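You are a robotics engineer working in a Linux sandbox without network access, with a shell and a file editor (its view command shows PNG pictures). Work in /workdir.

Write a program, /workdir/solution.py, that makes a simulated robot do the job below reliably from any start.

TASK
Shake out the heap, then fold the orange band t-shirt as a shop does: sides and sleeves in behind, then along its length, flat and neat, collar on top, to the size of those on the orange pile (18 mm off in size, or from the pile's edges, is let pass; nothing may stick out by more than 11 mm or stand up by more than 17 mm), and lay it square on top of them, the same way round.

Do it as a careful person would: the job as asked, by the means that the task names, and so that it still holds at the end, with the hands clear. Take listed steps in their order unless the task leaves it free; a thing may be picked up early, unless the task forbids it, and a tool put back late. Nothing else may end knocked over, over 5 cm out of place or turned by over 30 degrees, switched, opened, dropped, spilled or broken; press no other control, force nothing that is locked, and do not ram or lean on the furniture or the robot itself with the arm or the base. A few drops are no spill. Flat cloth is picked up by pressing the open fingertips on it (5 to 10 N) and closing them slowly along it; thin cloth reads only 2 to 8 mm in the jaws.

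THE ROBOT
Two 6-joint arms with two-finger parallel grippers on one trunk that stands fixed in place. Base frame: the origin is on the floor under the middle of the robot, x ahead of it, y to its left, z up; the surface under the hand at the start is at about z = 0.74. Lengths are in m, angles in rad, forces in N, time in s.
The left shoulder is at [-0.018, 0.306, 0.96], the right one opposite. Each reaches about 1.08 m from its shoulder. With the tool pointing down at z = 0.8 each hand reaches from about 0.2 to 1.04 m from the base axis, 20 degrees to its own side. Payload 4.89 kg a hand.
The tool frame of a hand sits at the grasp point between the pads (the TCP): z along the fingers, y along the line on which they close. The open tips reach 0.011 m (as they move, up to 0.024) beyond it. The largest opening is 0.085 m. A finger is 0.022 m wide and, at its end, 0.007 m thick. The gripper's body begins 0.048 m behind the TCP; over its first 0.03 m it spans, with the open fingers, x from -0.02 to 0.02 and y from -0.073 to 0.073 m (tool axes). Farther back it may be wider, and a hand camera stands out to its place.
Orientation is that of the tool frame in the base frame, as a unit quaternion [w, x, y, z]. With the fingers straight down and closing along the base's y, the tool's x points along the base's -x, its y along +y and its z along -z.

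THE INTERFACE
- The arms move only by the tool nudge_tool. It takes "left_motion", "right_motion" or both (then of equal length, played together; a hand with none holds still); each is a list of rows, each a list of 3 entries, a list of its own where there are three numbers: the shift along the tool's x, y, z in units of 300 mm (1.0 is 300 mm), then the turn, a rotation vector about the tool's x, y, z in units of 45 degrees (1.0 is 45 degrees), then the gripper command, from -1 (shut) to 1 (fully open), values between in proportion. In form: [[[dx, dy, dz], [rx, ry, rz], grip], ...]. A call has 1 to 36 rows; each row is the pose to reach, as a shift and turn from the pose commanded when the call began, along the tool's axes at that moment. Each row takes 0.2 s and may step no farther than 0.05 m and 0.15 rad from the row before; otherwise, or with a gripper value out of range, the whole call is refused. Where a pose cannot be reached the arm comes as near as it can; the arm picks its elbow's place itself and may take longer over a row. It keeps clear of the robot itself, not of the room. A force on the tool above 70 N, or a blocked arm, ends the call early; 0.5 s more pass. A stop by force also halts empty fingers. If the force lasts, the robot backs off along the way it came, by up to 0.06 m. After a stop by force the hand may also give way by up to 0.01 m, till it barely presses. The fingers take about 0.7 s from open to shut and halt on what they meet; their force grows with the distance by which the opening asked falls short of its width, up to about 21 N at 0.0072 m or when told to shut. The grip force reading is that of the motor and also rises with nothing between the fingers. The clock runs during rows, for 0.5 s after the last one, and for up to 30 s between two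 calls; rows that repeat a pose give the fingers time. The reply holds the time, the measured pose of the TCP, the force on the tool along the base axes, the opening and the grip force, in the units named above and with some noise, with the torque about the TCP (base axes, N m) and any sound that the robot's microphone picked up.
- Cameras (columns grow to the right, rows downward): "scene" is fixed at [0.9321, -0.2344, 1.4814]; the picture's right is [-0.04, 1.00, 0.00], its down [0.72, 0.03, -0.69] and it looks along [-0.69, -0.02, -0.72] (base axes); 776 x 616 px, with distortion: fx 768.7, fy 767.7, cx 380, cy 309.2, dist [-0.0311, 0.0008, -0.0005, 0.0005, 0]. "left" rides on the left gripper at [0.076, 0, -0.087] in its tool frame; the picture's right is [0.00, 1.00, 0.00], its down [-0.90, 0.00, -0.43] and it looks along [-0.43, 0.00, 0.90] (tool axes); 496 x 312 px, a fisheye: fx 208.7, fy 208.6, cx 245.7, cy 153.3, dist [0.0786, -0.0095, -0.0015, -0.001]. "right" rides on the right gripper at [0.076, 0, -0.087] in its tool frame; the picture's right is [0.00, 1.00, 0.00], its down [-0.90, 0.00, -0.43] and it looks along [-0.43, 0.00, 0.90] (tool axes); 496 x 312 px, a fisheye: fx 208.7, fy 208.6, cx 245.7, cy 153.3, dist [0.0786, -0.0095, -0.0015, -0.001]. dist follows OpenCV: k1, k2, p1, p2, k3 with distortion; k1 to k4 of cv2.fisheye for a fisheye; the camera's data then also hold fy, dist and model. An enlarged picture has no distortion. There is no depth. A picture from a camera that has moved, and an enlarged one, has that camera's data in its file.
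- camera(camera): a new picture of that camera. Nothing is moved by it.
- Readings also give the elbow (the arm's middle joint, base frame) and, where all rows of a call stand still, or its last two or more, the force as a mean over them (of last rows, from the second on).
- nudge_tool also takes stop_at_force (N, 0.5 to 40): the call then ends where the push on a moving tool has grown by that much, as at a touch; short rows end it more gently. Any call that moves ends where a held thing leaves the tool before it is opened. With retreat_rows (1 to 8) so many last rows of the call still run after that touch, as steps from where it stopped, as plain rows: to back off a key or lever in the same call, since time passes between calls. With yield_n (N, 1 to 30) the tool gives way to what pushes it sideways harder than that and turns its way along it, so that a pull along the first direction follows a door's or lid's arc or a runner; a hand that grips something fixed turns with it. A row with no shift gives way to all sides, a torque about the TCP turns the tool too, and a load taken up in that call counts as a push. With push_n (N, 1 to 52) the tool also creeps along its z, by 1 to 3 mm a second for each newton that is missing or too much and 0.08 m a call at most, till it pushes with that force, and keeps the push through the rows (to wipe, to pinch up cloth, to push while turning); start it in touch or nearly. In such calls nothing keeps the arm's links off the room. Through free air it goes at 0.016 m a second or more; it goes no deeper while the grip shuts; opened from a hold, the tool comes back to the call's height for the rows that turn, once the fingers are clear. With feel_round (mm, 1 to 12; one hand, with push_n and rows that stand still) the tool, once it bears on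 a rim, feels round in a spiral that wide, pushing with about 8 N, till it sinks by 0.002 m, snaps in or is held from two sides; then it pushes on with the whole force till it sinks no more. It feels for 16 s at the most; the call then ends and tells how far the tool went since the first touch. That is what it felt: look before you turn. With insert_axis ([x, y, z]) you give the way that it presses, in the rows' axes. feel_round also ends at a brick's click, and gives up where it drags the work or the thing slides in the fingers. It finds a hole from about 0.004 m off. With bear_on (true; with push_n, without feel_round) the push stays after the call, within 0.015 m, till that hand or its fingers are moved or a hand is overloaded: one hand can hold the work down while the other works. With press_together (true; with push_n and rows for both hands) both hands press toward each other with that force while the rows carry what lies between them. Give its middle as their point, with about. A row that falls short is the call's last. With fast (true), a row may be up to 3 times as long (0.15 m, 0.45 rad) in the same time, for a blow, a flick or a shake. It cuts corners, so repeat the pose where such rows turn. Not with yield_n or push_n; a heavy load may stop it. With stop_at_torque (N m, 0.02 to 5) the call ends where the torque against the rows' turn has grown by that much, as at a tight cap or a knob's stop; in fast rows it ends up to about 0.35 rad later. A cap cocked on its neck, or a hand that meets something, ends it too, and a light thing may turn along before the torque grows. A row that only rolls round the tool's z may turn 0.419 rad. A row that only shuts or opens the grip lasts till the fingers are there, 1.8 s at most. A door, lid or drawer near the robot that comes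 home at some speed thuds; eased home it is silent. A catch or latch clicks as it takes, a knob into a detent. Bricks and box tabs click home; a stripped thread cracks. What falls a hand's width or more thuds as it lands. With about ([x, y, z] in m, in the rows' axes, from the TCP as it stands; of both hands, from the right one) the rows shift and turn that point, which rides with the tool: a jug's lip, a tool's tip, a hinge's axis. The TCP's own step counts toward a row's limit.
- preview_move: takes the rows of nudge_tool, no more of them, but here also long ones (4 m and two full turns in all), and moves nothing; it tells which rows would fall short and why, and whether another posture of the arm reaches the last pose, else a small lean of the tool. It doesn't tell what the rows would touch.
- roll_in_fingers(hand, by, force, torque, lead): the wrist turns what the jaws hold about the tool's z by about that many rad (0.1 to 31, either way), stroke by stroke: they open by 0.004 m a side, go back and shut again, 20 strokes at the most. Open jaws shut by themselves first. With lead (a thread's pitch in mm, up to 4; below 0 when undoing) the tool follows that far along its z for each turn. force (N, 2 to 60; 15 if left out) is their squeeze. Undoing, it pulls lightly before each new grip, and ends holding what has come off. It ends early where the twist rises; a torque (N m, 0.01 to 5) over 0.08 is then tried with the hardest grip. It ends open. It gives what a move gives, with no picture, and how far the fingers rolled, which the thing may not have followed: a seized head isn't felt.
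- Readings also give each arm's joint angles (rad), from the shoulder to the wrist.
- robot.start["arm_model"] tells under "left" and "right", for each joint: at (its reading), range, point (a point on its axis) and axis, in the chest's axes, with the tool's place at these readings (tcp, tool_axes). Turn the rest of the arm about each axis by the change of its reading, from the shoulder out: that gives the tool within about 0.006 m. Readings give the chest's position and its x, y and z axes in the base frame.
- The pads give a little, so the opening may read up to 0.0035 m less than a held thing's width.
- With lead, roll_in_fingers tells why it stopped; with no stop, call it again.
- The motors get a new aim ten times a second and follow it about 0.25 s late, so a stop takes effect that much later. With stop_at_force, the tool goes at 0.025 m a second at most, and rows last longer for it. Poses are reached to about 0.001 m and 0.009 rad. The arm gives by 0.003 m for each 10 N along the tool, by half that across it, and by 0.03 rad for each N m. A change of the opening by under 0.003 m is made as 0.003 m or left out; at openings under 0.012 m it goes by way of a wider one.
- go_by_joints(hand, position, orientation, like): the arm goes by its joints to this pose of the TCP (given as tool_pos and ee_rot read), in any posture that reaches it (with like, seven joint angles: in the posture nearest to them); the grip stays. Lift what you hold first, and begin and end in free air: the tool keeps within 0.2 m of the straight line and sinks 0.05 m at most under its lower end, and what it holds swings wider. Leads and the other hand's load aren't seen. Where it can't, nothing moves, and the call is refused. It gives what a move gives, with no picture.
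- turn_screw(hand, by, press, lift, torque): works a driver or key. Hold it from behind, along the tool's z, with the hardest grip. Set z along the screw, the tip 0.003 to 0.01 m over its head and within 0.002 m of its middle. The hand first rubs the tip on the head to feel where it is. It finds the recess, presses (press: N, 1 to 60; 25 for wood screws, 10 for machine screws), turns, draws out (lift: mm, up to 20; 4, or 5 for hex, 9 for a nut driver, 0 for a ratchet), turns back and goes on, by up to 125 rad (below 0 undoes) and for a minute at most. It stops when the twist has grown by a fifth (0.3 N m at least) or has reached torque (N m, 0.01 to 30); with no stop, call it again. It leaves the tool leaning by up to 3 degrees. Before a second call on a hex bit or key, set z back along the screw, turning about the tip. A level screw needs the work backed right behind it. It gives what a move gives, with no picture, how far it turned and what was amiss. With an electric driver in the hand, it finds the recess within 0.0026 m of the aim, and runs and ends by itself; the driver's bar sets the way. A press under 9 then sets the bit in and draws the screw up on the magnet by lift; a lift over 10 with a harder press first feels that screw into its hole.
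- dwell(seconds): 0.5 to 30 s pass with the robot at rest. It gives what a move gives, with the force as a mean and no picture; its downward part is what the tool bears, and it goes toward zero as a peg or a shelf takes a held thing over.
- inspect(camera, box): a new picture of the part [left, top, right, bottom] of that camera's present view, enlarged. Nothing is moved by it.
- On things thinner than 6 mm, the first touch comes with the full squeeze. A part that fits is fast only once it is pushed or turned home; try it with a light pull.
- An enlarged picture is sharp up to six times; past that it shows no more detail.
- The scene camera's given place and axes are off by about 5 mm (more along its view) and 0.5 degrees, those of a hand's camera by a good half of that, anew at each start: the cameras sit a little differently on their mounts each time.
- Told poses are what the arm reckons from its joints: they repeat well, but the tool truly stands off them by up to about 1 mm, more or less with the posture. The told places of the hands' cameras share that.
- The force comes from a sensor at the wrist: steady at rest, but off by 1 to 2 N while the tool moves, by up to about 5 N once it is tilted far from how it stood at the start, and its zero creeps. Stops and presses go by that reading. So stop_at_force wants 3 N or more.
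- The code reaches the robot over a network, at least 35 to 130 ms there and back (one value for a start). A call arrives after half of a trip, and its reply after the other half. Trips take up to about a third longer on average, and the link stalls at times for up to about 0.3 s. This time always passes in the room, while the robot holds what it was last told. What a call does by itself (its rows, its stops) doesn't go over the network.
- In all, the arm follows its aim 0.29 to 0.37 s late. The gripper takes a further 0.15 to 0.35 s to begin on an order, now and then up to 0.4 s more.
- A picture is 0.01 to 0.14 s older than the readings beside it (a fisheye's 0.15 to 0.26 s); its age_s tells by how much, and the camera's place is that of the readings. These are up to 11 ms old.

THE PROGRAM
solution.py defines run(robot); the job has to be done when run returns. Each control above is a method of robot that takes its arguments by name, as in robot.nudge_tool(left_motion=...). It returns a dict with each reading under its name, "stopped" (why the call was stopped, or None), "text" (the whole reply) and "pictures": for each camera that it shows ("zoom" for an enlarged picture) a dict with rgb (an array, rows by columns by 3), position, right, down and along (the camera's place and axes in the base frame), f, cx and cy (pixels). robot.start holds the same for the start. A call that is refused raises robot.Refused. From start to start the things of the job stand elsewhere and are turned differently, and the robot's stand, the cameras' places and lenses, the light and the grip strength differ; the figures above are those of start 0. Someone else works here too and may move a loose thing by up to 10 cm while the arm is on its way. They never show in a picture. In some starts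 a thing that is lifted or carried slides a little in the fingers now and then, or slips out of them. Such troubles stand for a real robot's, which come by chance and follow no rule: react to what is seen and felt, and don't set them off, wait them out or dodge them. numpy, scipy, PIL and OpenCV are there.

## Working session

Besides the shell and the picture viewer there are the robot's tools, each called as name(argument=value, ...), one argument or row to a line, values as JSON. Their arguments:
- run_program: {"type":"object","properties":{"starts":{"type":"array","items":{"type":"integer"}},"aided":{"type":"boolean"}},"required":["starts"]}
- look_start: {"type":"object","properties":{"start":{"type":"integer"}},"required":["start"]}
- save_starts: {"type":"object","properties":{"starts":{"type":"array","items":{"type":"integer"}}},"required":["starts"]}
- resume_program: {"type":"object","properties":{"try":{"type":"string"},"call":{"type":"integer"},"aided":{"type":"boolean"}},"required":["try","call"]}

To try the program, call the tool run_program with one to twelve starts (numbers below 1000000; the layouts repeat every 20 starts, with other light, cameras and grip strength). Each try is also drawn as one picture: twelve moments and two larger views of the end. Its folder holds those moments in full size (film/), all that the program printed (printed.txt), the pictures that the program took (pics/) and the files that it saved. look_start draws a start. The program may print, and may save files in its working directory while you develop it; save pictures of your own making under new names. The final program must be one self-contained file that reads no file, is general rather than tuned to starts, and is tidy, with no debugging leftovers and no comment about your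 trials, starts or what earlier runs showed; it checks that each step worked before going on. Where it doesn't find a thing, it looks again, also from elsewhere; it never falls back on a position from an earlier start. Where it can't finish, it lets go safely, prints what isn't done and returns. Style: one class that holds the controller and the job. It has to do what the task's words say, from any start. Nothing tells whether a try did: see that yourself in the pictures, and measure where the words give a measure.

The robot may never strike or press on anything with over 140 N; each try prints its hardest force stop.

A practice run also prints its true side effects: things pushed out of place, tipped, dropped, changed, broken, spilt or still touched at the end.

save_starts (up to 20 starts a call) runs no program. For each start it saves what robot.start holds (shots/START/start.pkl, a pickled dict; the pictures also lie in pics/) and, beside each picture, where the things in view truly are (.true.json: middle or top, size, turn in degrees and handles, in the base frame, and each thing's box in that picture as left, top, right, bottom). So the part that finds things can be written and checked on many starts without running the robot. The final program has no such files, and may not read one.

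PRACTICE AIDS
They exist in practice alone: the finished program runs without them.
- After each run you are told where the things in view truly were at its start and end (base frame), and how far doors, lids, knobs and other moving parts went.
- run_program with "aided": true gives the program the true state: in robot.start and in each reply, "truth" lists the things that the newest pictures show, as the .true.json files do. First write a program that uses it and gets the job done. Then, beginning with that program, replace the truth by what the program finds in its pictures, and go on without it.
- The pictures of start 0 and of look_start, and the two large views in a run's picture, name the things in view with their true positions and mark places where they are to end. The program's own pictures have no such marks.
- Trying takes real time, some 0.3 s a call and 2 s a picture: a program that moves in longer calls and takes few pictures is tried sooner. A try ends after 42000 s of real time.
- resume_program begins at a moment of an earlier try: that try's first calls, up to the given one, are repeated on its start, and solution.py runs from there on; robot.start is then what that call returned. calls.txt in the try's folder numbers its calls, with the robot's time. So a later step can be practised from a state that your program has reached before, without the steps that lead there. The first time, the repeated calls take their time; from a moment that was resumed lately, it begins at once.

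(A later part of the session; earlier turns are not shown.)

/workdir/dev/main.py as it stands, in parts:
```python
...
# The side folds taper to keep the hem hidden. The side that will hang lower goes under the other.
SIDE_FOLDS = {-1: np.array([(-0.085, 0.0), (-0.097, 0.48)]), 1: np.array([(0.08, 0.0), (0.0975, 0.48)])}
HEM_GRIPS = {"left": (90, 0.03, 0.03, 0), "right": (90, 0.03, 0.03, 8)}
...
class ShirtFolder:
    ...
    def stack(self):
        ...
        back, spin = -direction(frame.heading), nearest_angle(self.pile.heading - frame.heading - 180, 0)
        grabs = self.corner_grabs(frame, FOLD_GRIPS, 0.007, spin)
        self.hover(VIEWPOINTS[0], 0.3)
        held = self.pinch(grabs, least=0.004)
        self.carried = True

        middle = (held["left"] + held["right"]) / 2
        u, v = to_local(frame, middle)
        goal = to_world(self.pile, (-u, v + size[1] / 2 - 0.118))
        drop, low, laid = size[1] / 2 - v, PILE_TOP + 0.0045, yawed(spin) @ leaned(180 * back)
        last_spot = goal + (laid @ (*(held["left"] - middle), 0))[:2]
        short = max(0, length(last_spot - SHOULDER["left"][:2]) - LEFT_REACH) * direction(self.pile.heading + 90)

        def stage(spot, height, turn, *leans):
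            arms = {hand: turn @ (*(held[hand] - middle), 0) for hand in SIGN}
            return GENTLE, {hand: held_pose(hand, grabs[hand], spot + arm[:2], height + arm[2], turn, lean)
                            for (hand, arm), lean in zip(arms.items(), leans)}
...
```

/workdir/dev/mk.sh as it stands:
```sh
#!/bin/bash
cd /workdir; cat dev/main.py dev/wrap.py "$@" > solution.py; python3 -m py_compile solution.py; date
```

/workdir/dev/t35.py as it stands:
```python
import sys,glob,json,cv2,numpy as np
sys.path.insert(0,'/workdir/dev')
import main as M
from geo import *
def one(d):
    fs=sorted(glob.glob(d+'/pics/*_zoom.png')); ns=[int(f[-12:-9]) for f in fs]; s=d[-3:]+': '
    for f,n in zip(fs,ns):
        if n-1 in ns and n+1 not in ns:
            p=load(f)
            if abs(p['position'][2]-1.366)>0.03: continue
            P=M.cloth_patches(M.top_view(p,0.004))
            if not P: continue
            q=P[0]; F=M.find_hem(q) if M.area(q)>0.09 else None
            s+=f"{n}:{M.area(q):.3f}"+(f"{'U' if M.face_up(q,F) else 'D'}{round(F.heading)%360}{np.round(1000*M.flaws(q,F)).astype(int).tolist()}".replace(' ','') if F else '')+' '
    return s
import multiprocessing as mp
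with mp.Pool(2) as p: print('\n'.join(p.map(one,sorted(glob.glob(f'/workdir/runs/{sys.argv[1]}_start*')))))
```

View /workdir/dev/o.png

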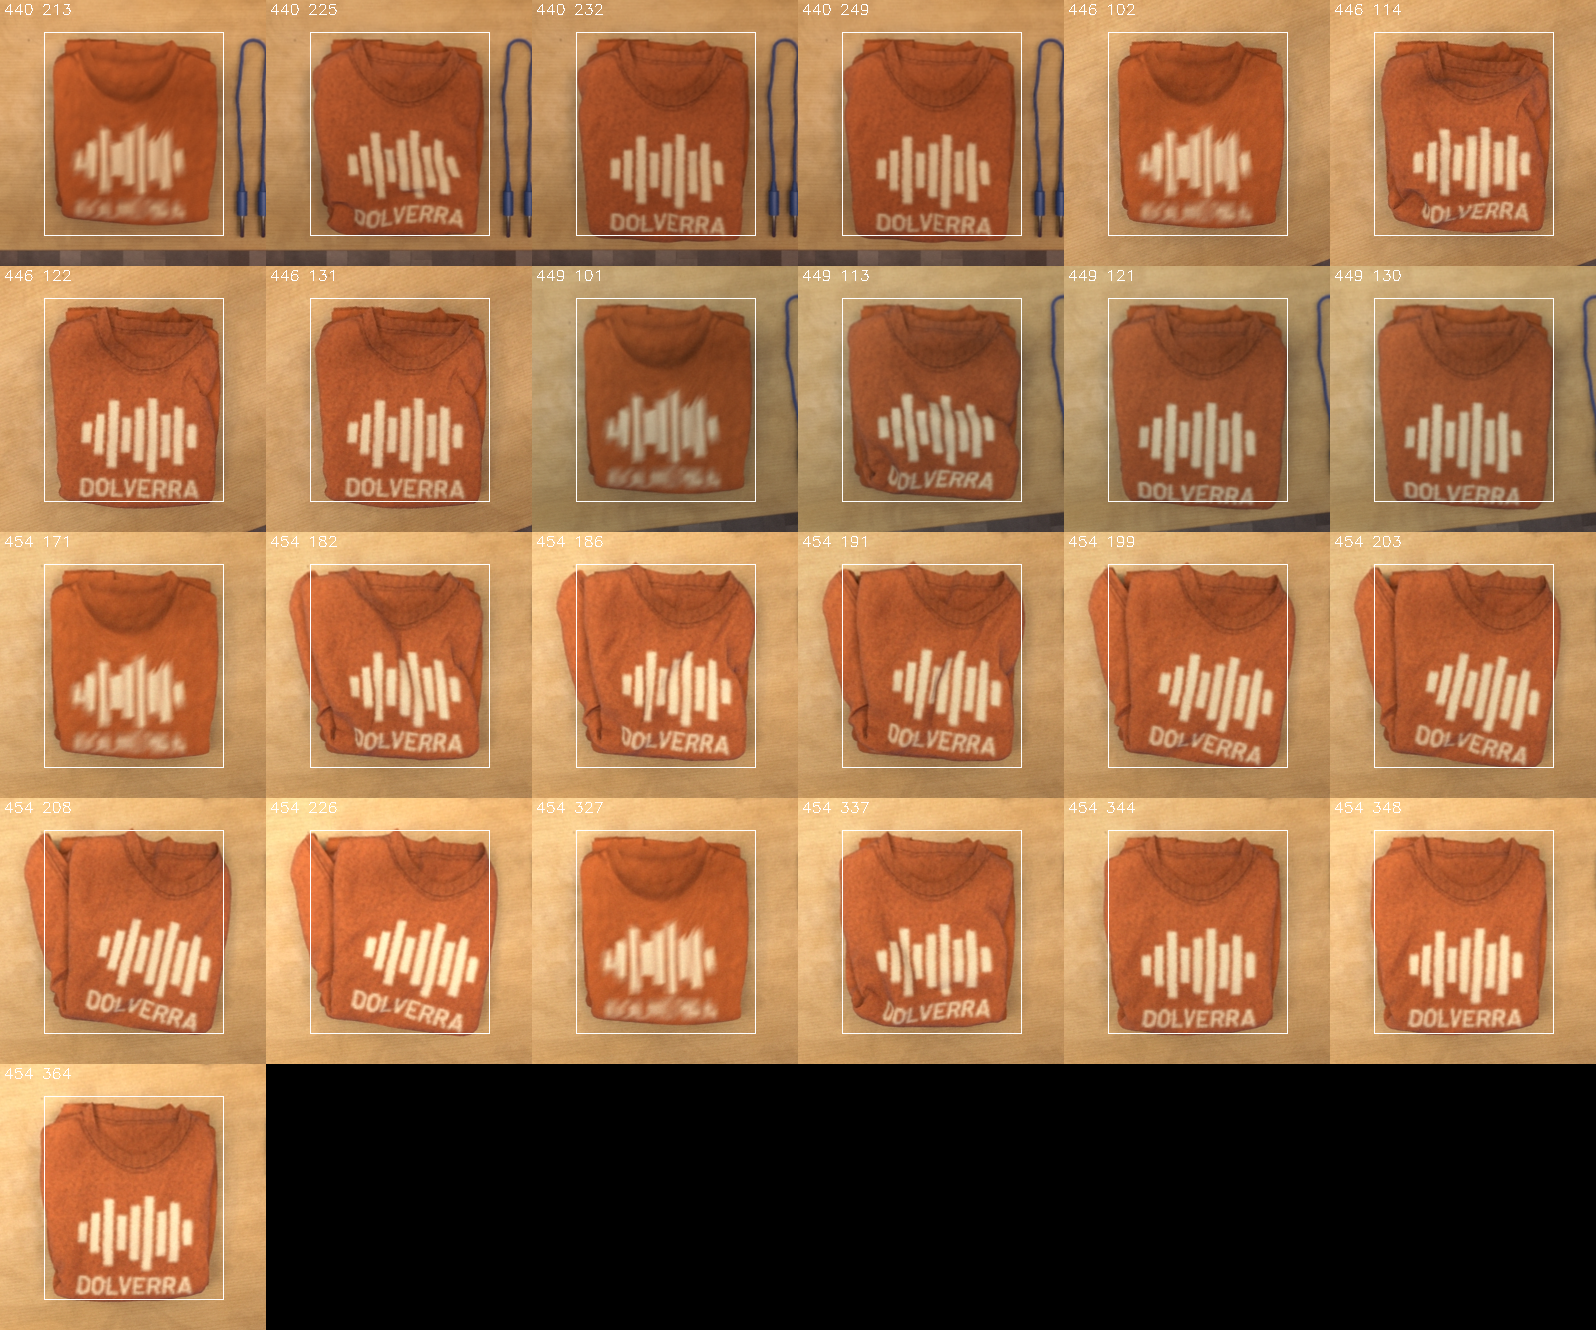

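```bash
cd /workdir && python3 - <<'EOF'
p='dev/main.py'; s=open(p).read()
a="SIDE_FOLDS = {-1: np.array([(-0.085, 0.0), (-0.097, 0.48)]), 1: np.array([(0.08, 0.0), (0.0975, 0.48)])}"
b="SIDE_FOLDS = {-1: np.array([(-0.086, 0.0), (-0.0995, 0.48)]), 1: np.array([(0.082, 0.0), (0.1, 0.48)])}"
assert s.count(a)==1; s=s.replace(a,b)
a="v + size[1] / 2 - 0.118))"; b="v + size[1] / 2 - 0.1155))"
assert s.count(a)==1; s=s.replace(a,b)
open(p,'w').write(s)
EOF
diff dev/main_019.py dev/main.py; head -30 dev/t30.py; (timeout 500 python3 dev/t30.py 0 6 2>&1 | tail -20); awk 'length>120' dev/main.py | wc -l
```

```text
54c54
< SIDE_FOLDS = {-1: np.array([(-0.085, 0.0), (-0.097, 0.48)]), 1: np.array([(0.08, 0.0), (0.0975, 0.48)])}
---
> SIDE_FOLDS = {-1: np.array([(-0.086, 0.0), (-0.0995, 0.48)]), 1: np.array([(0.082, 0.0), (0.1, 0.48)])}
1069c1069
<         goal = to_world(self.pile, (-u, v + size[1] / 2 - 0.118))
---
>         goal = to_world(self.pile, (-u, v + size[1] / 2 - 0.1155))
# plain mock run of main.py (relief faked), optional redo
import sys,numpy as np; sys.path.insert(0,'/workdir/dev')
import mock, main as M
def one(i):
    M.relief=lambda pics,inside:(0.064,np.linspace(0,0.02 if i>=20 else 0.008,inside.sum()).astype('f4'))
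    r=mock.Mock(i%20,M.PULL); texts=[]; rep=r.rep
    def rp(text=''):
        if text and 'preview' not in sys._getframe(1).f_code.co_name: texts.append(text[:90])
        return rep(text)
    r.rep=rp; f=M.ShirtFolder(r); take=f.take_off_pile
    def off(): take(); r.shape=1; print('taken off')
    f.take_off_pile=off; f.run(); print(i,round(r.t),texts,flush=True)
import multiprocessing as mp
with mp.Pool(2) as p: p.map(one,list(map(int,sys.argv[1:])),1)
The shirt is on the pile: it is larger by 0 mm, it passes the pile's edge by -6 mm, it sticks out by 0 mm, it stands up by 8 mm
Done.
0 174 []
The shirt is on the pile: it is larger by 0 mm, it passes the pile's edge by -5 mm, it sticks out by 1 mm, it stands up by 8 mm
Done.
6 185 []
0
```

```bash
cd /workdir && (timeout 560 python3 dev/t30.py 1 2 3 4 5 7 8 9 10 11 12 13 14 15 16 17 18 19 2>&1 | grep -v "^The shirt" | paste -sd' ' ); cp dev/main.py solution.py; cp dev/main.py dev/main_020.py
```

```text
Done. 2 184 [] Done. 1 189 [] Done. 3 189 [] Done. 4 170 [] Done. 5 189 [] Done. 7 189 [] Done. 8 170 [] Done. 9 189 [] Done. 10 185 [] Done. 11 189 [] Done. 12 170 [] Done. 13 188 [] Done. 14 185 [] Done. 15 189 [] Done. 16 169 [] Done. 17 189 [] Done. 18 184 [] Done. 19 189 []
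```

run_program(
  starts=[460,463,464,466,467,469,470,471,474,475,476,478],
)

```text
start 460: the program ran to its end; ended at 329 s after 165 calls; force stops 0; side effects: none; picture: runs/020_start460/film.png
truly, at the start (base frame, m): orange band t-shirt middle [0.519, -0.33, 0.775], its own corners (two of the hem, then the upper outer ends) [[0.438, -0.325, 0.742], [0.514, -0.307, 0.741], [0.536, -0.428, 0.741], [0.458, -0.257, 0.743]], the middle of its top edge [0.61, -0.382, 0.741], 17% lying open; folded orange t-shirt middle [0.42, -0.708, 0.771], turned -90.0 degrees; red patch lead middle [0.45, 0.046, 0.743]; folded orange t-shirt middle [0.429, -0.705, 0.75], turned -93.0 degrees; red patch plug middle [0.317, 0.031, 0.747], turned -100.0 degrees; red patch plug middle [0.317, 0.059, 0.747], turned -134.0 degrees; blue patch plug middle [0.317, -0.851, 0.747], turned -116.0 degrees
truly, at the end (base frame, m): orange band t-shirt middle [0.408, -0.699, 0.794], its own corners (two of the hem, then the upper outer ends) [[0.523, -0.643, 0.783], [0.5, -0.741, 0.79], [0.47, -0.69, 0.792], [0.442, -0.651, 0.796]], the middle of its top edge [0.534, -0.708, 0.783], 27% lying open; red patch lead middle [0.45, 0.046, 0.743]; red patch plug middle [0.317, 0.059, 0.747], turned -134.0 degrees; red patch plug middle [0.317, 0.031, 0.747], turned -100.0 degrees; folded orange t-shirt middle [0.42, -0.709, 0.771], turned -90.0 degrees
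The shirt is on the pile: it is larger by 2 mm, it passes the pile's edge by 8 mm, it sticks out by 5 mm, it stands up by 4 mm
Done.

start 463: the program ran to its end; ended at 244 s after 134 calls; force stops 0; side effects: none; picture: runs/020_start463/film.png
truly, at the start (base frame, m): orange band t-shirt middle [0.519, -0.33, 0.775], its own corners (two of the hem, then the upper outer ends) [[0.438, -0.325, 0.742], [0.514, -0.307, 0.741], [0.536, -0.428, 0.741], [0.458, -0.257, 0.743]], the middle of its top edge [0.61, -0.382, 0.741], 17% lying open; folded orange t-shirt middle [0.45, -0.651, 0.771], turned -73.0 degrees; folded orange t-shirt middle [0.46, -0.638, 0.75], turned -75.0 degrees; red patch lead middle [0.45, 0.046, 0.743]; red patch plug middle [0.317, 0.031, 0.747], turned -100.0 degrees; red patch plug middle [0.317, 0.059, 0.747], turned -134.0 degrees
truly, at the end (base frame, m): orange band t-shirt middle [0.453, -0.652, 0.792], its own corners (two of the hem, then the upper outer ends) [[0.562, -0.589, 0.784], [0.588, -0.664, 0.782], [0.471, -0.592, 0.792], [0.48, -0.669, 0.798]], the middle of its top edge [0.563, -0.639, 0.799], 26% lying open; red patch lead middle [0.45, 0.046, 0.743]; red patch plug middle [0.317, 0.059, 0.747], turned -134.0 degrees; red patch plug middle [0.317, 0.031, 0.747], turned -100.0 degrees; folded orange t-shirt middle [0.448, -0.65, 0.771], turned -73.0 degrees
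The shirt is on the pile: it is larger by 7 mm, it passes the pile's edge by 10 mm, it sticks out by 3 mm, it stands up by 8 mm
Done.

start 464: the program ran to its end; ended at 696 s after 347 calls; force stops 0; side effects: none; picture: runs/020_start464/film.png
truly, at the start (base frame, m): orange band t-shirt middle [0.502, -0.35, 0.775], its own corners (two of the hem, then the upper outer ends) [[0.582, -0.354, 0.742], [0.506, -0.373, 0.741], [0.485, -0.252, 0.741], [0.562, -0.423, 0.743]], the middle of its top edge [0.41, -0.297, 0.741], 17% lying open; folded orange t-shirt middle [0.48, -0.649, 0.771], turned -79.0 degrees; folded orange t-shirt middle [0.491, -0.637, 0.75], turned -81.0 degrees; red patch lead middle [0.45, 0.046, 0.743]; red patch plug middle [0.317, 0.031, 0.747], turned -100.0 degrees; red patch plug middle [0.317, 0.059, 0.747], turned -134.0 degrees; yellow patch plug middle [0.657, -0.781, 0.747], turned -101.0 degrees
truly, at the end (base frame, m): orange band t-shirt middle [0.478, -0.645, 0.794], its own corners (two of the hem, then the upper outer ends) [[0.593, -0.572, 0.777], [0.596, -0.662, 0.786], [0.546, -0.653, 0.801], [0.531, -0.614, 0.793]], the middle of its top edge [0.59, -0.63, 0.789], 26% lying open; red patch lead middle [0.45, 0.046, 0.743]; red patch plug middle [0.317, 0.059, 0.747], turned -114.0 degrees; red patch plug middle [0.317, 0.031, 0.747], turned -106.0 degrees; folded orange t-shirt middle [0.476, -0.646, 0.771], turned -79.0 degrees
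The shirt is on the pile: it is larger by 9 mm, it passes the pile's edge by 15 mm, it sticks out by 11 mm, it stands up by 6 mm
Folding again: it sticks out by 11 mm
Setback: the shirt slipped from the fingers
The shirt is on the pile: it is larger by 1 mm, it passes the pile's edge by 8 mm, it sticks out by 5 mm, it stands up by 4 mm
Done.

start 466: the program ran to its end; ended at 241 s after 124 calls; force stops 0; side effects: none; picture: runs/020_start466/film.png
truly, at the start (base frame, m): orange band t-shirt middle [0.502, -0.35, 0.775], its own corners (two of the hem, then the upper outer ends) [[0.582, -0.354, 0.742], [0.506, -0.373, 0.741], [0.485, -0.252, 0.741], [0.562, -0.423, 0.743]], the middle of its top edge [0.41, -0.297, 0.741], 17% lying open; folded orange t-shirt middle [0.476, -0.624, 0.771], turned -110.0 degrees; folded orange t-shirt middle [0.486, -0.622, 0.75], turned -112.0 degrees; red patch lead middle [0.45, 0.046, 0.743]; red patch plug middle [0.317, 0.031, 0.747], turned -100.0 degrees; red patch plug middle [0.317, 0.059, 0.747], turned -134.0 degrees; yellow patch plug middle [0.657, -0.781, 0.747], turned -101.0 degrees; blue patch lead middle [0.451, -0.865, 0.743]; yellow patch plug middle [0.657, -0.809, 0.747], turned -167.0 degrees; blue patch plug middle [0.317, -0.851, 0.747], turned -116.0 degrees
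truly, at the end (base frame, m): orange band t-shirt middle [0.457, -0.61, 0.793], its own corners (two of the hem, then the upper outer ends) [[0.597, -0.588, 0.788], [0.549, -0.662, 0.789], [0.486, -0.576, 0.789], [0.512, -0.663, 0.793]], the middle of its top edge [0.57, -0.666, 0.783], 27% lying open; red patch lead middle [0.45, 0.046, 0.743]; red patch plug middle [0.317, 0.059, 0.747], turned -134.0 degrees; red patch plug middle [0.317, 0.031, 0.747], turned -100.0 degrees; folded orange t-shirt middle [0.475, -0.623, 0.771], turned -110.0 degrees
The shirt is on the pile: it is larger by 4 mm, it passes the pile's edge by 11 mm, it sticks out by 2 mm, it stands up by 9 mm
Done.

start 467: the program ran to its end; ended at 258 s after 136 calls; force stops 0; side effects: none; picture: runs/020_start467/film.png
truly, at the start (base frame, m): orange band t-shirt middle [0.502, -0.35, 0.775], its own corners (two of the hem, then the upper outer ends) [[0.582, -0.354, 0.742], [0.506, -0.373, 0.741], [0.485, -0.252, 0.741], [0.562, -0.423, 0.743]], the middle of its top edge [0.41, -0.297, 0.741], 17% lying open; folded orange t-shirt middle [0.44, -0.639, 0.771], turned -86.0 degrees; red patch lead middle [0.45, 0.046, 0.743]; folded orange t-shirt middle [0.451, -0.631, 0.75], turned -88.0 degrees; red patch plug middle [0.317, 0.031, 0.747], turned -100.0 degrees; red patch plug middle [0.317, 0.059, 0.747], turned -134.0 degrees
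truly, at the end (base frame, m): orange band t-shirt middle [0.432, -0.641, 0.793], its own corners (two of the hem, then the upper outer ends) [[0.574, -0.605, 0.785], [0.553, -0.652, 0.788], [0.459, -0.702, 0.795], [0.447, -0.695, 0.801]], the middle of its top edge [0.545, -0.636, 0.798], 25% lying open; red patch lead middle [0.45, 0.046, 0.743]; red patch plug middle [0.317, 0.059, 0.747], turned -134.0 degrees; red patch plug middle [0.317, 0.031, 0.747], turned -100.0 degrees; folded orange t-shirt middle [0.438, -0.637, 0.771], turned -86.0 degrees
The shirt is on the pile: it is larger by 0 mm, it passes the pile's edge by 10 mm, it sticks out by 5 mm, it stands up by 9 mm
Done.

start 469: the program ran to its end; ended at 293 s after 149 calls; force stops 0; side effects: none; picture: runs/020_start469/film.png
truly, at the start (base frame, m): orange band t-shirt middle [0.502, -0.35, 0.775], its own corners (two of the hem, then the upper outer ends) [[0.582, -0.354, 0.742], [0.506, -0.373, 0.741], [0.485, -0.252, 0.741], [0.562, -0.423, 0.743]], the middle of its top edge [0.41, -0.297, 0.741], 17% lying open; folded orange t-shirt middle [0.429, -0.683, 0.771], turned -96.0 degrees; folded orange t-shirt middle [0.438, -0.685, 0.75], turned -98.0 degrees; red patch lead middle [0.45, 0.046, 0.743]; red patch plug middle [0.317, 0.031, 0.747], turned -100.0 degrees; red patch plug middle [0.317, 0.059, 0.747], turned -134.0 degrees; yellow patch plug middle [0.657, -0.781, 0.747], turned -101.0 degrees; yellow patch plug middle [0.657, -0.809, 0.747], turned -167.0 degrees; blue patch lead middle [0.451, -0.865, 0.743]
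truly, at the end (base frame, m): orange band t-shirt middle [0.411, -0.67, 0.796], its own corners (two of the hem, then the upper outer ends) [[0.531, -0.667, 0.783], [0.529, -0.713, 0.785], [0.448, -0.725, 0.791], [0.457, -0.599, 0.793]], the middle of its top edge [0.528, -0.683, 0.795], 23% lying open; red patch lead middle [0.45, 0.046, 0.743]; red patch plug middle [0.317, 0.059, 0.747], turned -134.0 degrees; red patch plug middle [0.317, 0.031, 0.747], turned -100.0 degrees; folded orange t-shirt middle [0.429, -0.683, 0.771], turned -96.0 degrees
The shirt is on the pile: it is larger by 0 mm, it passes the pile's edge by 7 mm, it sticks out by 3 mm, it stands up by 6 mm
Done.

start 470: the program ran to its end; ended at 217 s after 112 calls; force stops 0; side effects: none; picture: runs/020_start470/film.png
truly, at the start (base frame, m): orange band t-shirt middle [0.502, -0.35, 0.775], its own corners (two of the hem, then the upper outer ends) [[0.582, -0.354, 0.742], [0.506, -0.373, 0.741], [0.485, -0.252, 0.741], [0.562, -0.423, 0.743]], the middle of its top edge [0.41, -0.297, 0.741], 17% lying open; folded orange t-shirt middle [0.463, -0.645, 0.771], turned -95.0 degrees; folded orange t-shirt middle [0.473, -0.646, 0.75], turned -98.0 degrees; red patch lead middle [0.45, 0.046, 0.743]; red patch plug middle [0.317, 0.031, 0.747], turned -100.0 degrees; red patch plug middle [0.317, 0.059, 0.747], turned -134.0 degrees; yellow patch plug middle [0.657, -0.781, 0.747], turned -101.0 degrees; yellow patch plug middle [0.657, -0.809, 0.747], turned -167.0 degrees; blue patch lead middle [0.451, -0.865, 0.743]
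truly, at the end (base frame, m): orange band t-shirt middle [0.445, -0.64, 0.794], its own corners (two of the hem, then the upper outer ends) [[0.58, -0.623, 0.792], [0.572, -0.681, 0.794], [0.466, -0.687, 0.793], [0.457, -0.681, 0.805]], the middle of its top edge [0.559, -0.662, 0.796], 24% lying open; red patch lead middle [0.45, 0.046, 0.743]; red patch plug middle [0.317, 0.059, 0.747], turned -134.0 degrees; red patch plug middle [0.317, 0.031, 0.747], turned -100.0 degrees; folded orange t-shirt middle [0.463, -0.645, 0.771], turned -95.0 degrees
The shirt is on the pile: it is larger by 0 mm, it passes the pile's edge by 9 mm, it sticks out by 1 mm, it stands up by 6 mm
Done.

start 471: the program ran to its end; ended at 252 s after 128 calls; force stops 0; side effects: none; picture: runs/020_start471/film.png
truly, at the start (base frame, m): orange band t-shirt middle [0.519, -0.33, 0.775], its own corners (two of the hem, then the upper outer ends) [[0.438, -0.325, 0.742], [0.514, -0.307, 0.741], [0.536, -0.428, 0.741], [0.458, -0.257, 0.743]], the middle of its top edge [0.61, -0.382, 0.741], 17% lying open; red patch lead middle [0.45, 0.046, 0.743]; folded orange t-shirt middle [0.449, -0.678, 0.771], turned -90.0 degrees; folded orange t-shirt middle [0.458, -0.675, 0.75], turned -93.0 degrees; red patch plug middle [0.317, 0.031, 0.747], turned -100.0 degrees; red patch plug middle [0.317, 0.059, 0.747], turned -134.0 degrees
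truly, at the end (base frame, m): orange band t-shirt middle [0.431, -0.675, 0.794], its own corners (two of the hem, then the upper outer ends) [[0.553, -0.633, 0.783], [0.54, -0.723, 0.789], [0.447, -0.626, 0.791], [0.481, -0.683, 0.791]], the middle of its top edge [0.55, -0.704, 0.785], 25% lying open; red patch lead middle [0.45, 0.046, 0.743]; red patch plug middle [0.317, 0.059, 0.747], turned -134.0 degrees; red patch plug middle [0.317, 0.031, 0.747], turned -100.0 degrees; folded orange t-shirt middle [0.448, -0.679, 0.771], turned -91.0 degrees
The shirt is on the pile: it is larger by 7 mm, it passes the pile's edge by 8 mm, it sticks out by 2 mm, it stands up by 9 mm
Done.

start 474: the program ran to its end; ended at 445 s after 233 calls; force stops 0; side effects: none; picture: runs/020_start474/film.png
truly, at the start (base frame, m): orange band t-shirt middle [0.519, -0.33, 0.775], its own corners (two of the hem, then the upper outer ends) [[0.438, -0.325, 0.742], [0.514, -0.307, 0.741], [0.536, -0.428, 0.741], [0.458, -0.257, 0.743]], the middle of its top edge [0.61, -0.382, 0.741], 17% lying open; red patch lead middle [0.45, 0.046, 0.743]; folded orange t-shirt middle [0.459, -0.664, 0.771], turned -97.0 degrees; red patch plug middle [0.317, 0.031, 0.747], turned -100.0 degrees; folded orange t-shirt middle [0.469, -0.667, 0.75], turned -99.0 degrees; red patch plug middle [0.317, 0.059, 0.747], turned -134.0 degrees
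truly, at the end (base frame, m): orange band t-shirt middle [0.454, -0.655, 0.794], its own corners (two of the hem, then the upper outer ends) [[0.604, -0.635, 0.778], [0.557, -0.705, 0.784], [0.477, -0.594, 0.792], [0.498, -0.711, 0.804]], the middle of its top edge [0.562, -0.675, 0.795], 25% lying open; red patch lead middle [0.45, 0.046, 0.743]; red patch plug middle [0.317, 0.059, 0.747], turned -137.0 degrees; red patch plug middle [0.317, 0.031, 0.747], turned -102.0 degrees; folded orange t-shirt middle [0.458, -0.663, 0.771], turned -97.0 degrees
Setback: the folded shirt is not the size of the pile
The shirt is on the pile: it is larger by 11 mm, it passes the pile's edge by 13 mm, it sticks out by 6 mm, it stands up by 4 mm
Done.

start 475: the program ran to its end; ended at 210 s after 109 calls; force stops 0; side effects: none; picture: runs/020_start475/film.png
truly, at the start (base frame, m): orange band t-shirt middle [0.519, -0.33, 0.775], its own corners (two of the hem, then the upper outer ends) [[0.438, -0.325, 0.742], [0.514, -0.307, 0.741], [0.536, -0.428, 0.741], [0.458, -0.257, 0.743]], the middle of its top edge [0.61, -0.382, 0.741], 17% lying open; folded orange t-shirt middle [0.488, -0.634, 0.771], turned -75.0 degrees; folded orange t-shirt middle [0.498, -0.621, 0.75], turned -77.0 degrees; red patch lead middle [0.45, 0.046, 0.743]; red patch plug middle [0.317, 0.031, 0.747], turned -100.0 degrees; red patch plug middle [0.317, 0.059, 0.747], turned -134.0 degrees; yellow patch plug middle [0.657, -0.781, 0.747], turned -101.0 degrees; yellow patch plug middle [0.657, -0.809, 0.747], turned -167.0 degrees
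truly, at the end (base frame, m): orange band t-shirt middle [0.49, -0.636, 0.793], its own corners (two of the hem, then the upper outer ends) [[0.579, -0.577, 0.798], [0.603, -0.631, 0.786], [0.512, -0.585, 0.79], [0.542, -0.658, 0.796]], the middle of its top edge [0.607, -0.619, 0.784], 26% lying open; red patch lead middle [0.45, 0.046, 0.743]; red patch plug middle [0.317, 0.059, 0.747], turned -134.0 degrees; red patch plug middle [0.317, 0.031, 0.747], turned -100.0 degrees; folded orange t-shirt middle [0.486, -0.633, 0.771], turned -75.0 degrees
The shirt is on the pile: it is larger by 0 mm, it passes the pile's edge by 5 mm, it sticks out by 5 mm, it stands up by 6 mm
Done.

start 476: the program ran to its end; ended at 1127 s after 561 calls; force stops 0; side effects: none; picture: runs/020_start476/film.png
truly, at the start (base frame, m): orange band t-shirt middle [0.519, -0.33, 0.775], its own corners (two of the hem, then the upper outer ends) [[0.438, -0.325, 0.742], [0.514, -0.307, 0.741], [0.536, -0.428, 0.741], [0.458, -0.257, 0.743]], the middle of its top edge [0.61, -0.382, 0.741], 17% lying open; red patch lead middle [0.45, 0.046, 0.743]; folded orange t-shirt middle [0.456, -0.632, 0.771], turned -95.0 degrees; folded orange t-shirt middle [0.465, -0.634, 0.75], turned -98.0 degrees; red patch plug middle [0.317, 0.031, 0.747], turned -100.0 degrees; red patch plug middle [0.317, 0.059, 0.747], turned -134.0 degrees
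truly, at the end (base frame, m): orange band t-shirt middle [0.454, -0.631, 0.794], its own corners (two of the hem, then the upper outer ends) [[0.59, -0.609, 0.782], [0.555, -0.678, 0.783], [0.467, -0.679, 0.797], [0.519, -0.612, 0.795]], the middle of its top edge [0.565, -0.638, 0.799], 24% lying open; red patch lead middle [0.45, 0.046, 0.743]; red patch plug middle [0.317, 0.059, 0.747], turned -134.0 degrees; red patch plug middle [0.317, 0.031, 0.747], turned -100.0 degrees; folded orange t-shirt middle [0.456, -0.628, 0.771], turned -93.0 degrees
Setback: a side fold is not straight
Setback: the shirt did not come to lie flat
Setback: the shirt did not come to lie flat
The shirt is on the pile: it is larger by 0 mm, it passes the pile's edge by 7 mm, it sticks out by 5 mm, it stands up by 6 mm
Done.

start 478: the program ran to its end; ended at 256 s after 129 calls; force stops 0; side effects: none; picture: runs/020_start478/film.png
truly, at the start (base frame, m): orange band t-shirt middle [0.502, -0.35, 0.775], its own corners (two of the hem, then the upper outer ends) [[0.582, -0.354, 0.742], [0.506, -0.373, 0.741], [0.485, -0.252, 0.741], [0.562, -0.423, 0.743]], the middle of its top edge [0.41, -0.297, 0.741], 17% lying open; red patch lead middle [0.45, 0.046, 0.743]; folded orange t-shirt middle [0.498, -0.625, 0.771], turned -71.0 degrees; red patch plug middle [0.317, 0.031, 0.747], turned -100.0 degrees; folded orange t-shirt middle [0.507, -0.612, 0.75], turned -74.0 degrees; red patch plug middle [0.317, 0.059, 0.747], turned -134.0 degrees
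truly, at the end (base frame, m): orange band t-shirt middle [0.49, -0.631, 0.793], its own corners (two of the hem, then the upper outer ends) [[0.596, -0.574, 0.785], [0.607, -0.619, 0.783], [0.521, -0.615, 0.797], [0.533, -0.637, 0.799]], the middle of its top edge [0.606, -0.59, 0.792], 27% lying open; red patch lead middle [0.45, 0.046, 0.743]; red patch plug middle [0.317, 0.059, 0.747], turned -134.0 degrees; red patch plug middle [0.317, 0.031, 0.747], turned -100.0 degrees; folded orange t-shirt middle [0.495, -0.624, 0.771], turned -72.0 degrees
The shirt is on the pile: it is larger by 5 mm, it passes the pile's edge by 6 mm, it sticks out by 6 mm, it stands up by 6 mm
Done.
```

```bash
cd /workdir && python3 dev/ov2.py 020 4 0.0008 -1
```

```text
460 200 hd 0 ext [-108. -122.] [112. 120.] box [ 4. -2.] -0.6 [215. 234.]
463 163 hd 17 ext [-117. -116.] [106. 126.] box [-3.  7.] -2.5 [220. 237.]
464 394 hd 11 ext [-112. -125.] [107. 129.] box [2. 1.] -3.4 [213. 240.]
466 153 hd -20 ext [-103. -130.] [115. 111.] box [ 4. -9.] 3.6 [213. 243.]
467 167 hd 4 ext [ -99. -117.] [101. 131.] box [1. 5.] -1.4 [197. 239.]
469 181 hd -6 ext [-101. -125.] [109. 113.] box [ 3. -5.] 0.6 [207. 235.]
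470 138 hd -5 ext [-101. -127.] [104. 115.] box [ 1. -6.] 0.5 [203. 239.]
471 158 hd 0 ext [-110. -127.] [112. 113.] box [ 1. -7.] 0.1 [218. 236.]
474 273 hd -7 ext [-103. -119.] [112. 136.] box [2. 6.] 3.4 [211. 253.]
475 134 hd 15 ext [-111. -114.] [100. 126.] box [-4.  5.] -1.8 [209. 236.]
476 620 hd -5 ext [ -98. -120.] [105. 128.] box [3. 2.] 0.2 [200. 241.]
478 160 hd 19 ext [-109. -119.] [111. 124.] box [-1. -0.] 1.1 [216. 235.]
```

View /workdir/dev/o.png

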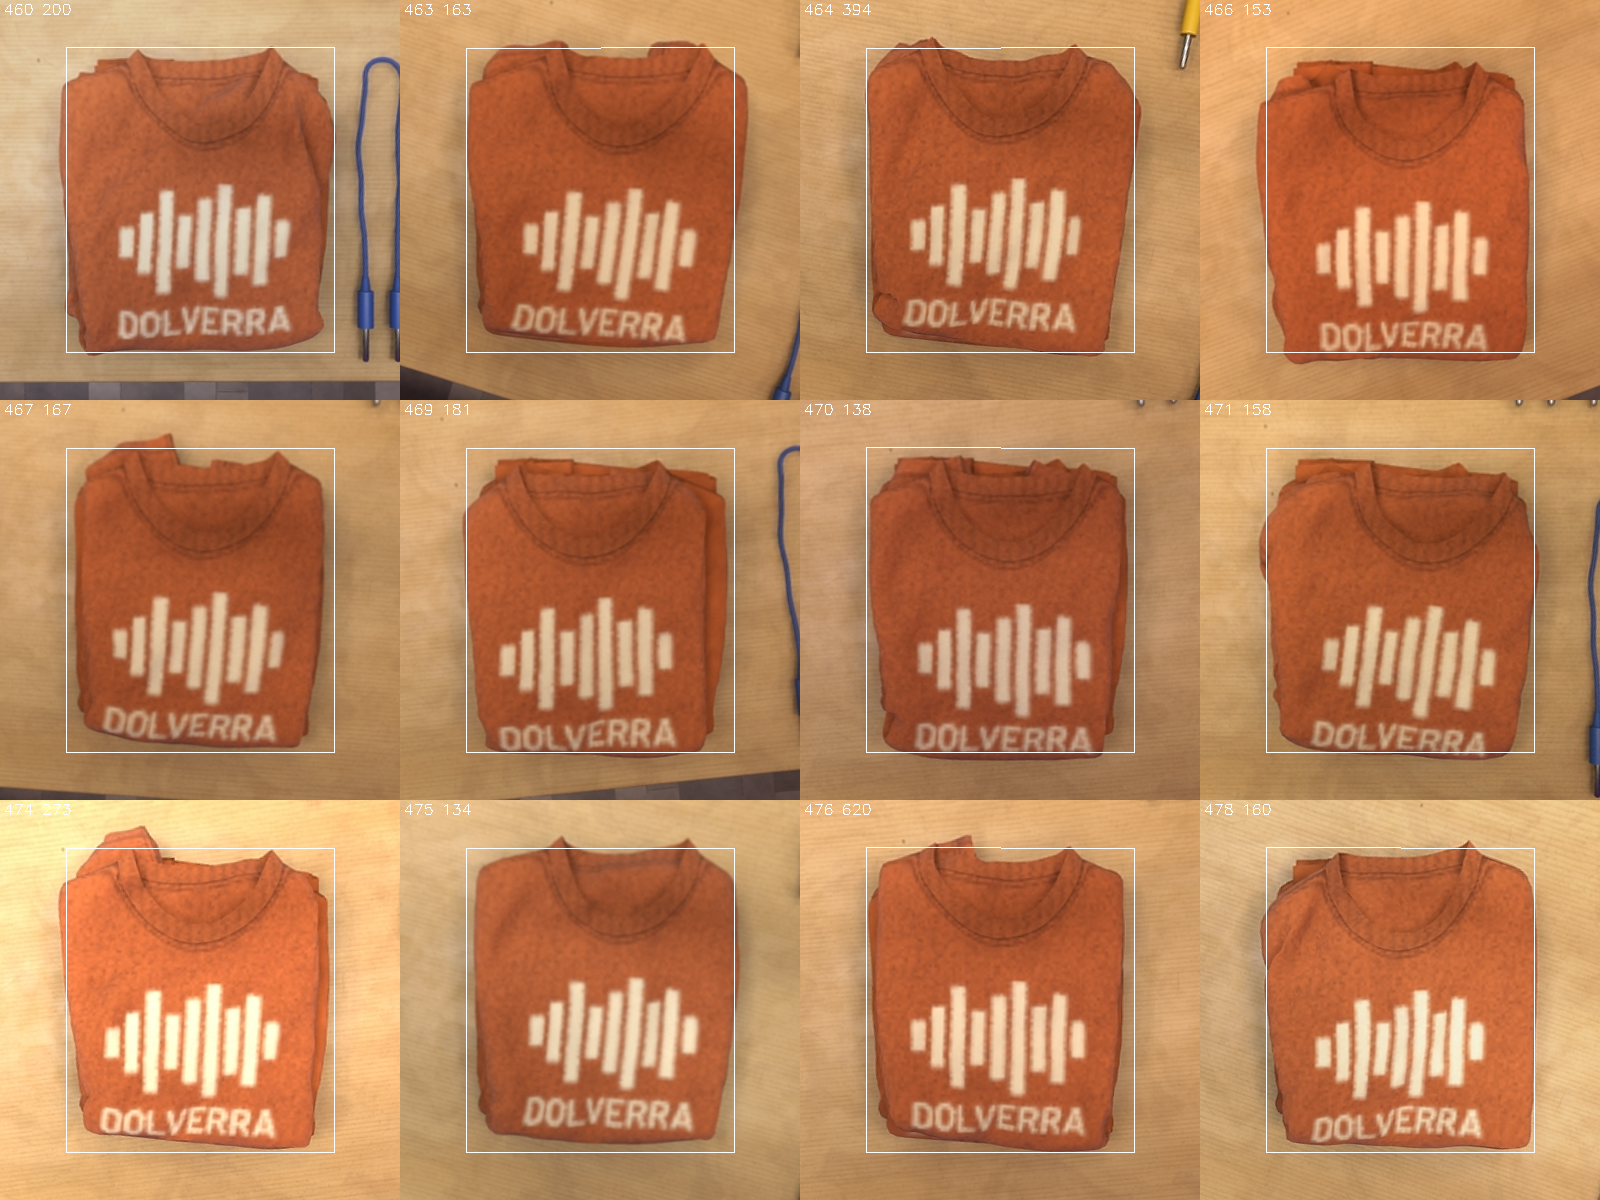

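```bash
cd /workdir; python3 dev/t36.py 020 && cp dev/o.png dev/o1.png && python3 dev/t35.py 020 && python3 dev/t37.py 020
```

```text
460 146 [211. 243.] -83
463 98 [205. 253.] -91
464 98 [210. 251.] -82
464 359 [202. 255.] -86
466 87 [202. 246.] -85
467 112 [188. 248.] -88
469 134 [187. 253.] -87
470 98 [188. 249.] -86
471 100 [198. 249.] -89
474 220 [197. 257.] -87
475 97 [199. 246.] -89
476 573 [189. 249.] -90
478 112 [214. 247.] -84
460: 15:0.030 28:0.070 40:0.107 54:0.069 65:0.074 78:0.107 91:0.125D349[149,122,6] 103:0.162U269[11,83,19] 115:0.164D273[16,60,16] 123:0.125 132:0.093 146:0.049 
463: 15:0.030 26:0.059 39:0.113 52:0.097D341[230,212,41] 65:0.179D268[16,28,15] 74:0.134 83:0.092 98:0.049 
464: 15:0.031 27:0.059 40:0.122 53:0.140U343[111,86,10] 66:0.168D273[17,45,17] 74:0.126 83:0.094 98:0.050 177:0.059 190:0.073 201:0.100 213:0.153D271[24,111,3] 224:0.151D272[28,104,3] 235:0.157D269[24,108,6] 246:0.157D269[23,108,6] 257:0.159D270[23,104,6] 267:0.159D271[21,102,8] 277:0.072 288:0.102 299:0.160 309:0.131D348[134,106,7] 320:0.174U269[15,56,16] 331:0.172D271[11,57,19] 338:0.133 346:0.092 359:0.049 
466: 15:0.030 26:0.059 40:0.146U350[104,79,12] 52:0.169D270[16,32,10] 62:0.129 71:0.090 87:0.047 
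467: 15:0.030 27:0.062 40:0.109 54:0.131D342[135,112,18] 66:0.163D268[14,67,12] 79:0.174D269[11,57,12] 88:0.128 97:0.087 112:0.046 
469: 15:0.030 26:0.057 40:0.124 53:0.127D342[137,113,16] 65:0.160D272[18,67,18] 78:0.165D272[13,71,13] 91:0.166D272[13,71,8] 103:0.168D271[11,73,11] 120:0.086 134:0.046 
470: 15:0.030 27:0.058 41:0.156U347[61,52,13] 54:0.165D271[12,62,12] 66:0.173D273[9,56,9] 75:0.131 84:0.086 98:0.045 
471: 15:0.030 27:0.073 41:0.111 54:0.126D344[144,121,8] 67:0.167D268[18,34,11] 76:0.130 85:0.088 100:0.047 
474: 25:0.031 36:0.068 50:0.115 63:0.132D345[132,108,9] 75:0.168D272[20,57,20] 88:0.177D271[16,54,16] 97:0.130 120:0.047 123:0.048 134:0.058 145:0.102 157:0.127 168:0.136D347[121,97,21] 180:0.167U268[17,51,12] 191:0.179D272[13,23,19] 199:0.134 206:0.090 220:0.049 
475: 15:0.030 27:0.057 40:0.117 53:0.129D348[135,109,8] 65:0.172D271[15,31,26] 74:0.133 83:0.091 97:0.048 
476: 15:0.030 26:0.062 40:0.120 53:0.129D351[140,116,8] 67:0.171D269[15,56,15] 76:0.136 85:0.097 88:0.097 101:0.108 113:0.135D273[36,131,5] 125:0.132D270[46,138,9] 136:0.072 147:0.113 159:0.154D270[39,82,6] 170:0.154D272[34,89,5] 182:0.154D267[37,82,7] 193:0.155D272[32,82,4] 204:0.156D266[34,79,8] 215:0.156D267[38,82,9] 225:0.071 236:0.115 247:0.147D267[34,121,10] 258:0.151D272[28,121,5] 268:0.149D271[35,119,13] 279:0.149D272[33,114,5] 290:0.152D269[31,112,8] 301:0.151D269[32,114,6] 311:0.074 314:0.074 324:0.116 335:0.152D273[31,121,4] 346:0.153D267[29,110,8] 356:0.152D272[33,109,3] 367:0.154D271[33,106,6] 377:0.155D269[28,104,6] 388:0.155D270[27,103,7] 398:0.069 408:0.110 419:0.106 429:0.158U96[48,50,16] 440:0.154D261[16,79,19] 450:0.112 461:0.155D270[24,92,14] 471:0.158D270[20,95,11] 481:0.074 491:0.114 502:0.106 512:0.133D348[128,102,9] 522:0.168U268[11,49,19] 525:0.168U268[10,48,20] 536:0.174D272[25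,42,14] 546:0.174D270[12,53,12] 554:0.128 561:0.087 573:0.046 
478: 15:0.031 27:0.057 40:0.138 54:0.120 68:0.167U274[18,80,130] 80:0.161D272[19,59,21] 89:0.123 98:0.092 112:0.049 
planned near [91, 95, 97, 100] far [87, 93, 96, 100]
460 115 a=0.163 flat w [338 335] | 1st(F0) [92 95 94 97] far [167 164] | strip(F1) near [ 93  96  96 103] far [ 85 100  95 109] w [178 196 191 212] -> [213. 246.]
463 65 a=0.177 flat w [349 354] | 1st(F0) [ 90  93  95 100] far [169 171] | strip(F1) near [ 95  98 102 115] far [83 90 91 91] w [178 188 193 206] -> [207. 255.]
464 66 a=0.167 flat w [341 342] | 1st(F0) [88 94 93 98] far [168 171] | strip(F1) near [ 93  96  95 100] far [ 88  99 106 110] w [181 195 201 210] -> [212. 254.]
464 331 a=0.171 flat w [346 349] | 1st(F0) [93 97 96 97] far [173 175] | strip(F1) near [96 95 96 98] far [ 84  95 101 105] w [180 190 197 203] -> [204. 258.]
466 52 a=0.168 flat w [338 342] | 1st(F0) [ 94  98  97 101] far [164 168] | strip(F1) near [ 91  96  94 100] far [ 82  96 100 102] w [173 192 194 202] -> [204. 248.]
467 79 a=0.172 flat w [347 349] | 1st(F0) [90 92 88 91] far [169 171] | strip(F1) near [90 89 86 89] far [86 93 96 98] w [176 182 182 187] -> [190. 251.]

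470 66 a=0.171 flat w [347 349] | 1st(F0) [ 89  94  97 101] far [172 174] | strip(F1) near [93 90 91 94] far [81 87 91 94] w [174 177 182 188] -> [189. 252.]
471 67 a=0.166 flat w [334 340] | 1st(F0) [89 97 94 93] far [171 172] | strip(F1) near [108 102 100 111] far [72 83 86 89] w [180 185 186 200] -> [200. 253.]
474 191 a=0.178 flat w [347 346] | 1st(F0) [ 91  97  96 100] far [168 170] | strip(F1) near [92 96 95 98] far [ 88  92  97 100] w [180 188 192 198] -> [198. 259.]
475 65 a=0.171 flat w [338 342] | 1st(F0) [92 96 95 99] far [174 174] | strip(F1) near [95 97 94 99] far [85 91 96 97] w [180 188 190 196] -> [201. 248.]
476 546 a=0.173 flat w [348 348] | 1st(F0) [84 88 90 95] far [168 172] | strip(F1) near [100  92  93 100] far [79 88 89 88] w [179 180 182 188] -> [191. 251.]
478 80 a=0.160 flat w [336 334] | 1st(F0) [82 86 86 89] far [162 170] | strip(F1) near [ 93  97  98 103] far [ 84  97 103 104] w [177 194 201 207] -> [216. 251.]
```

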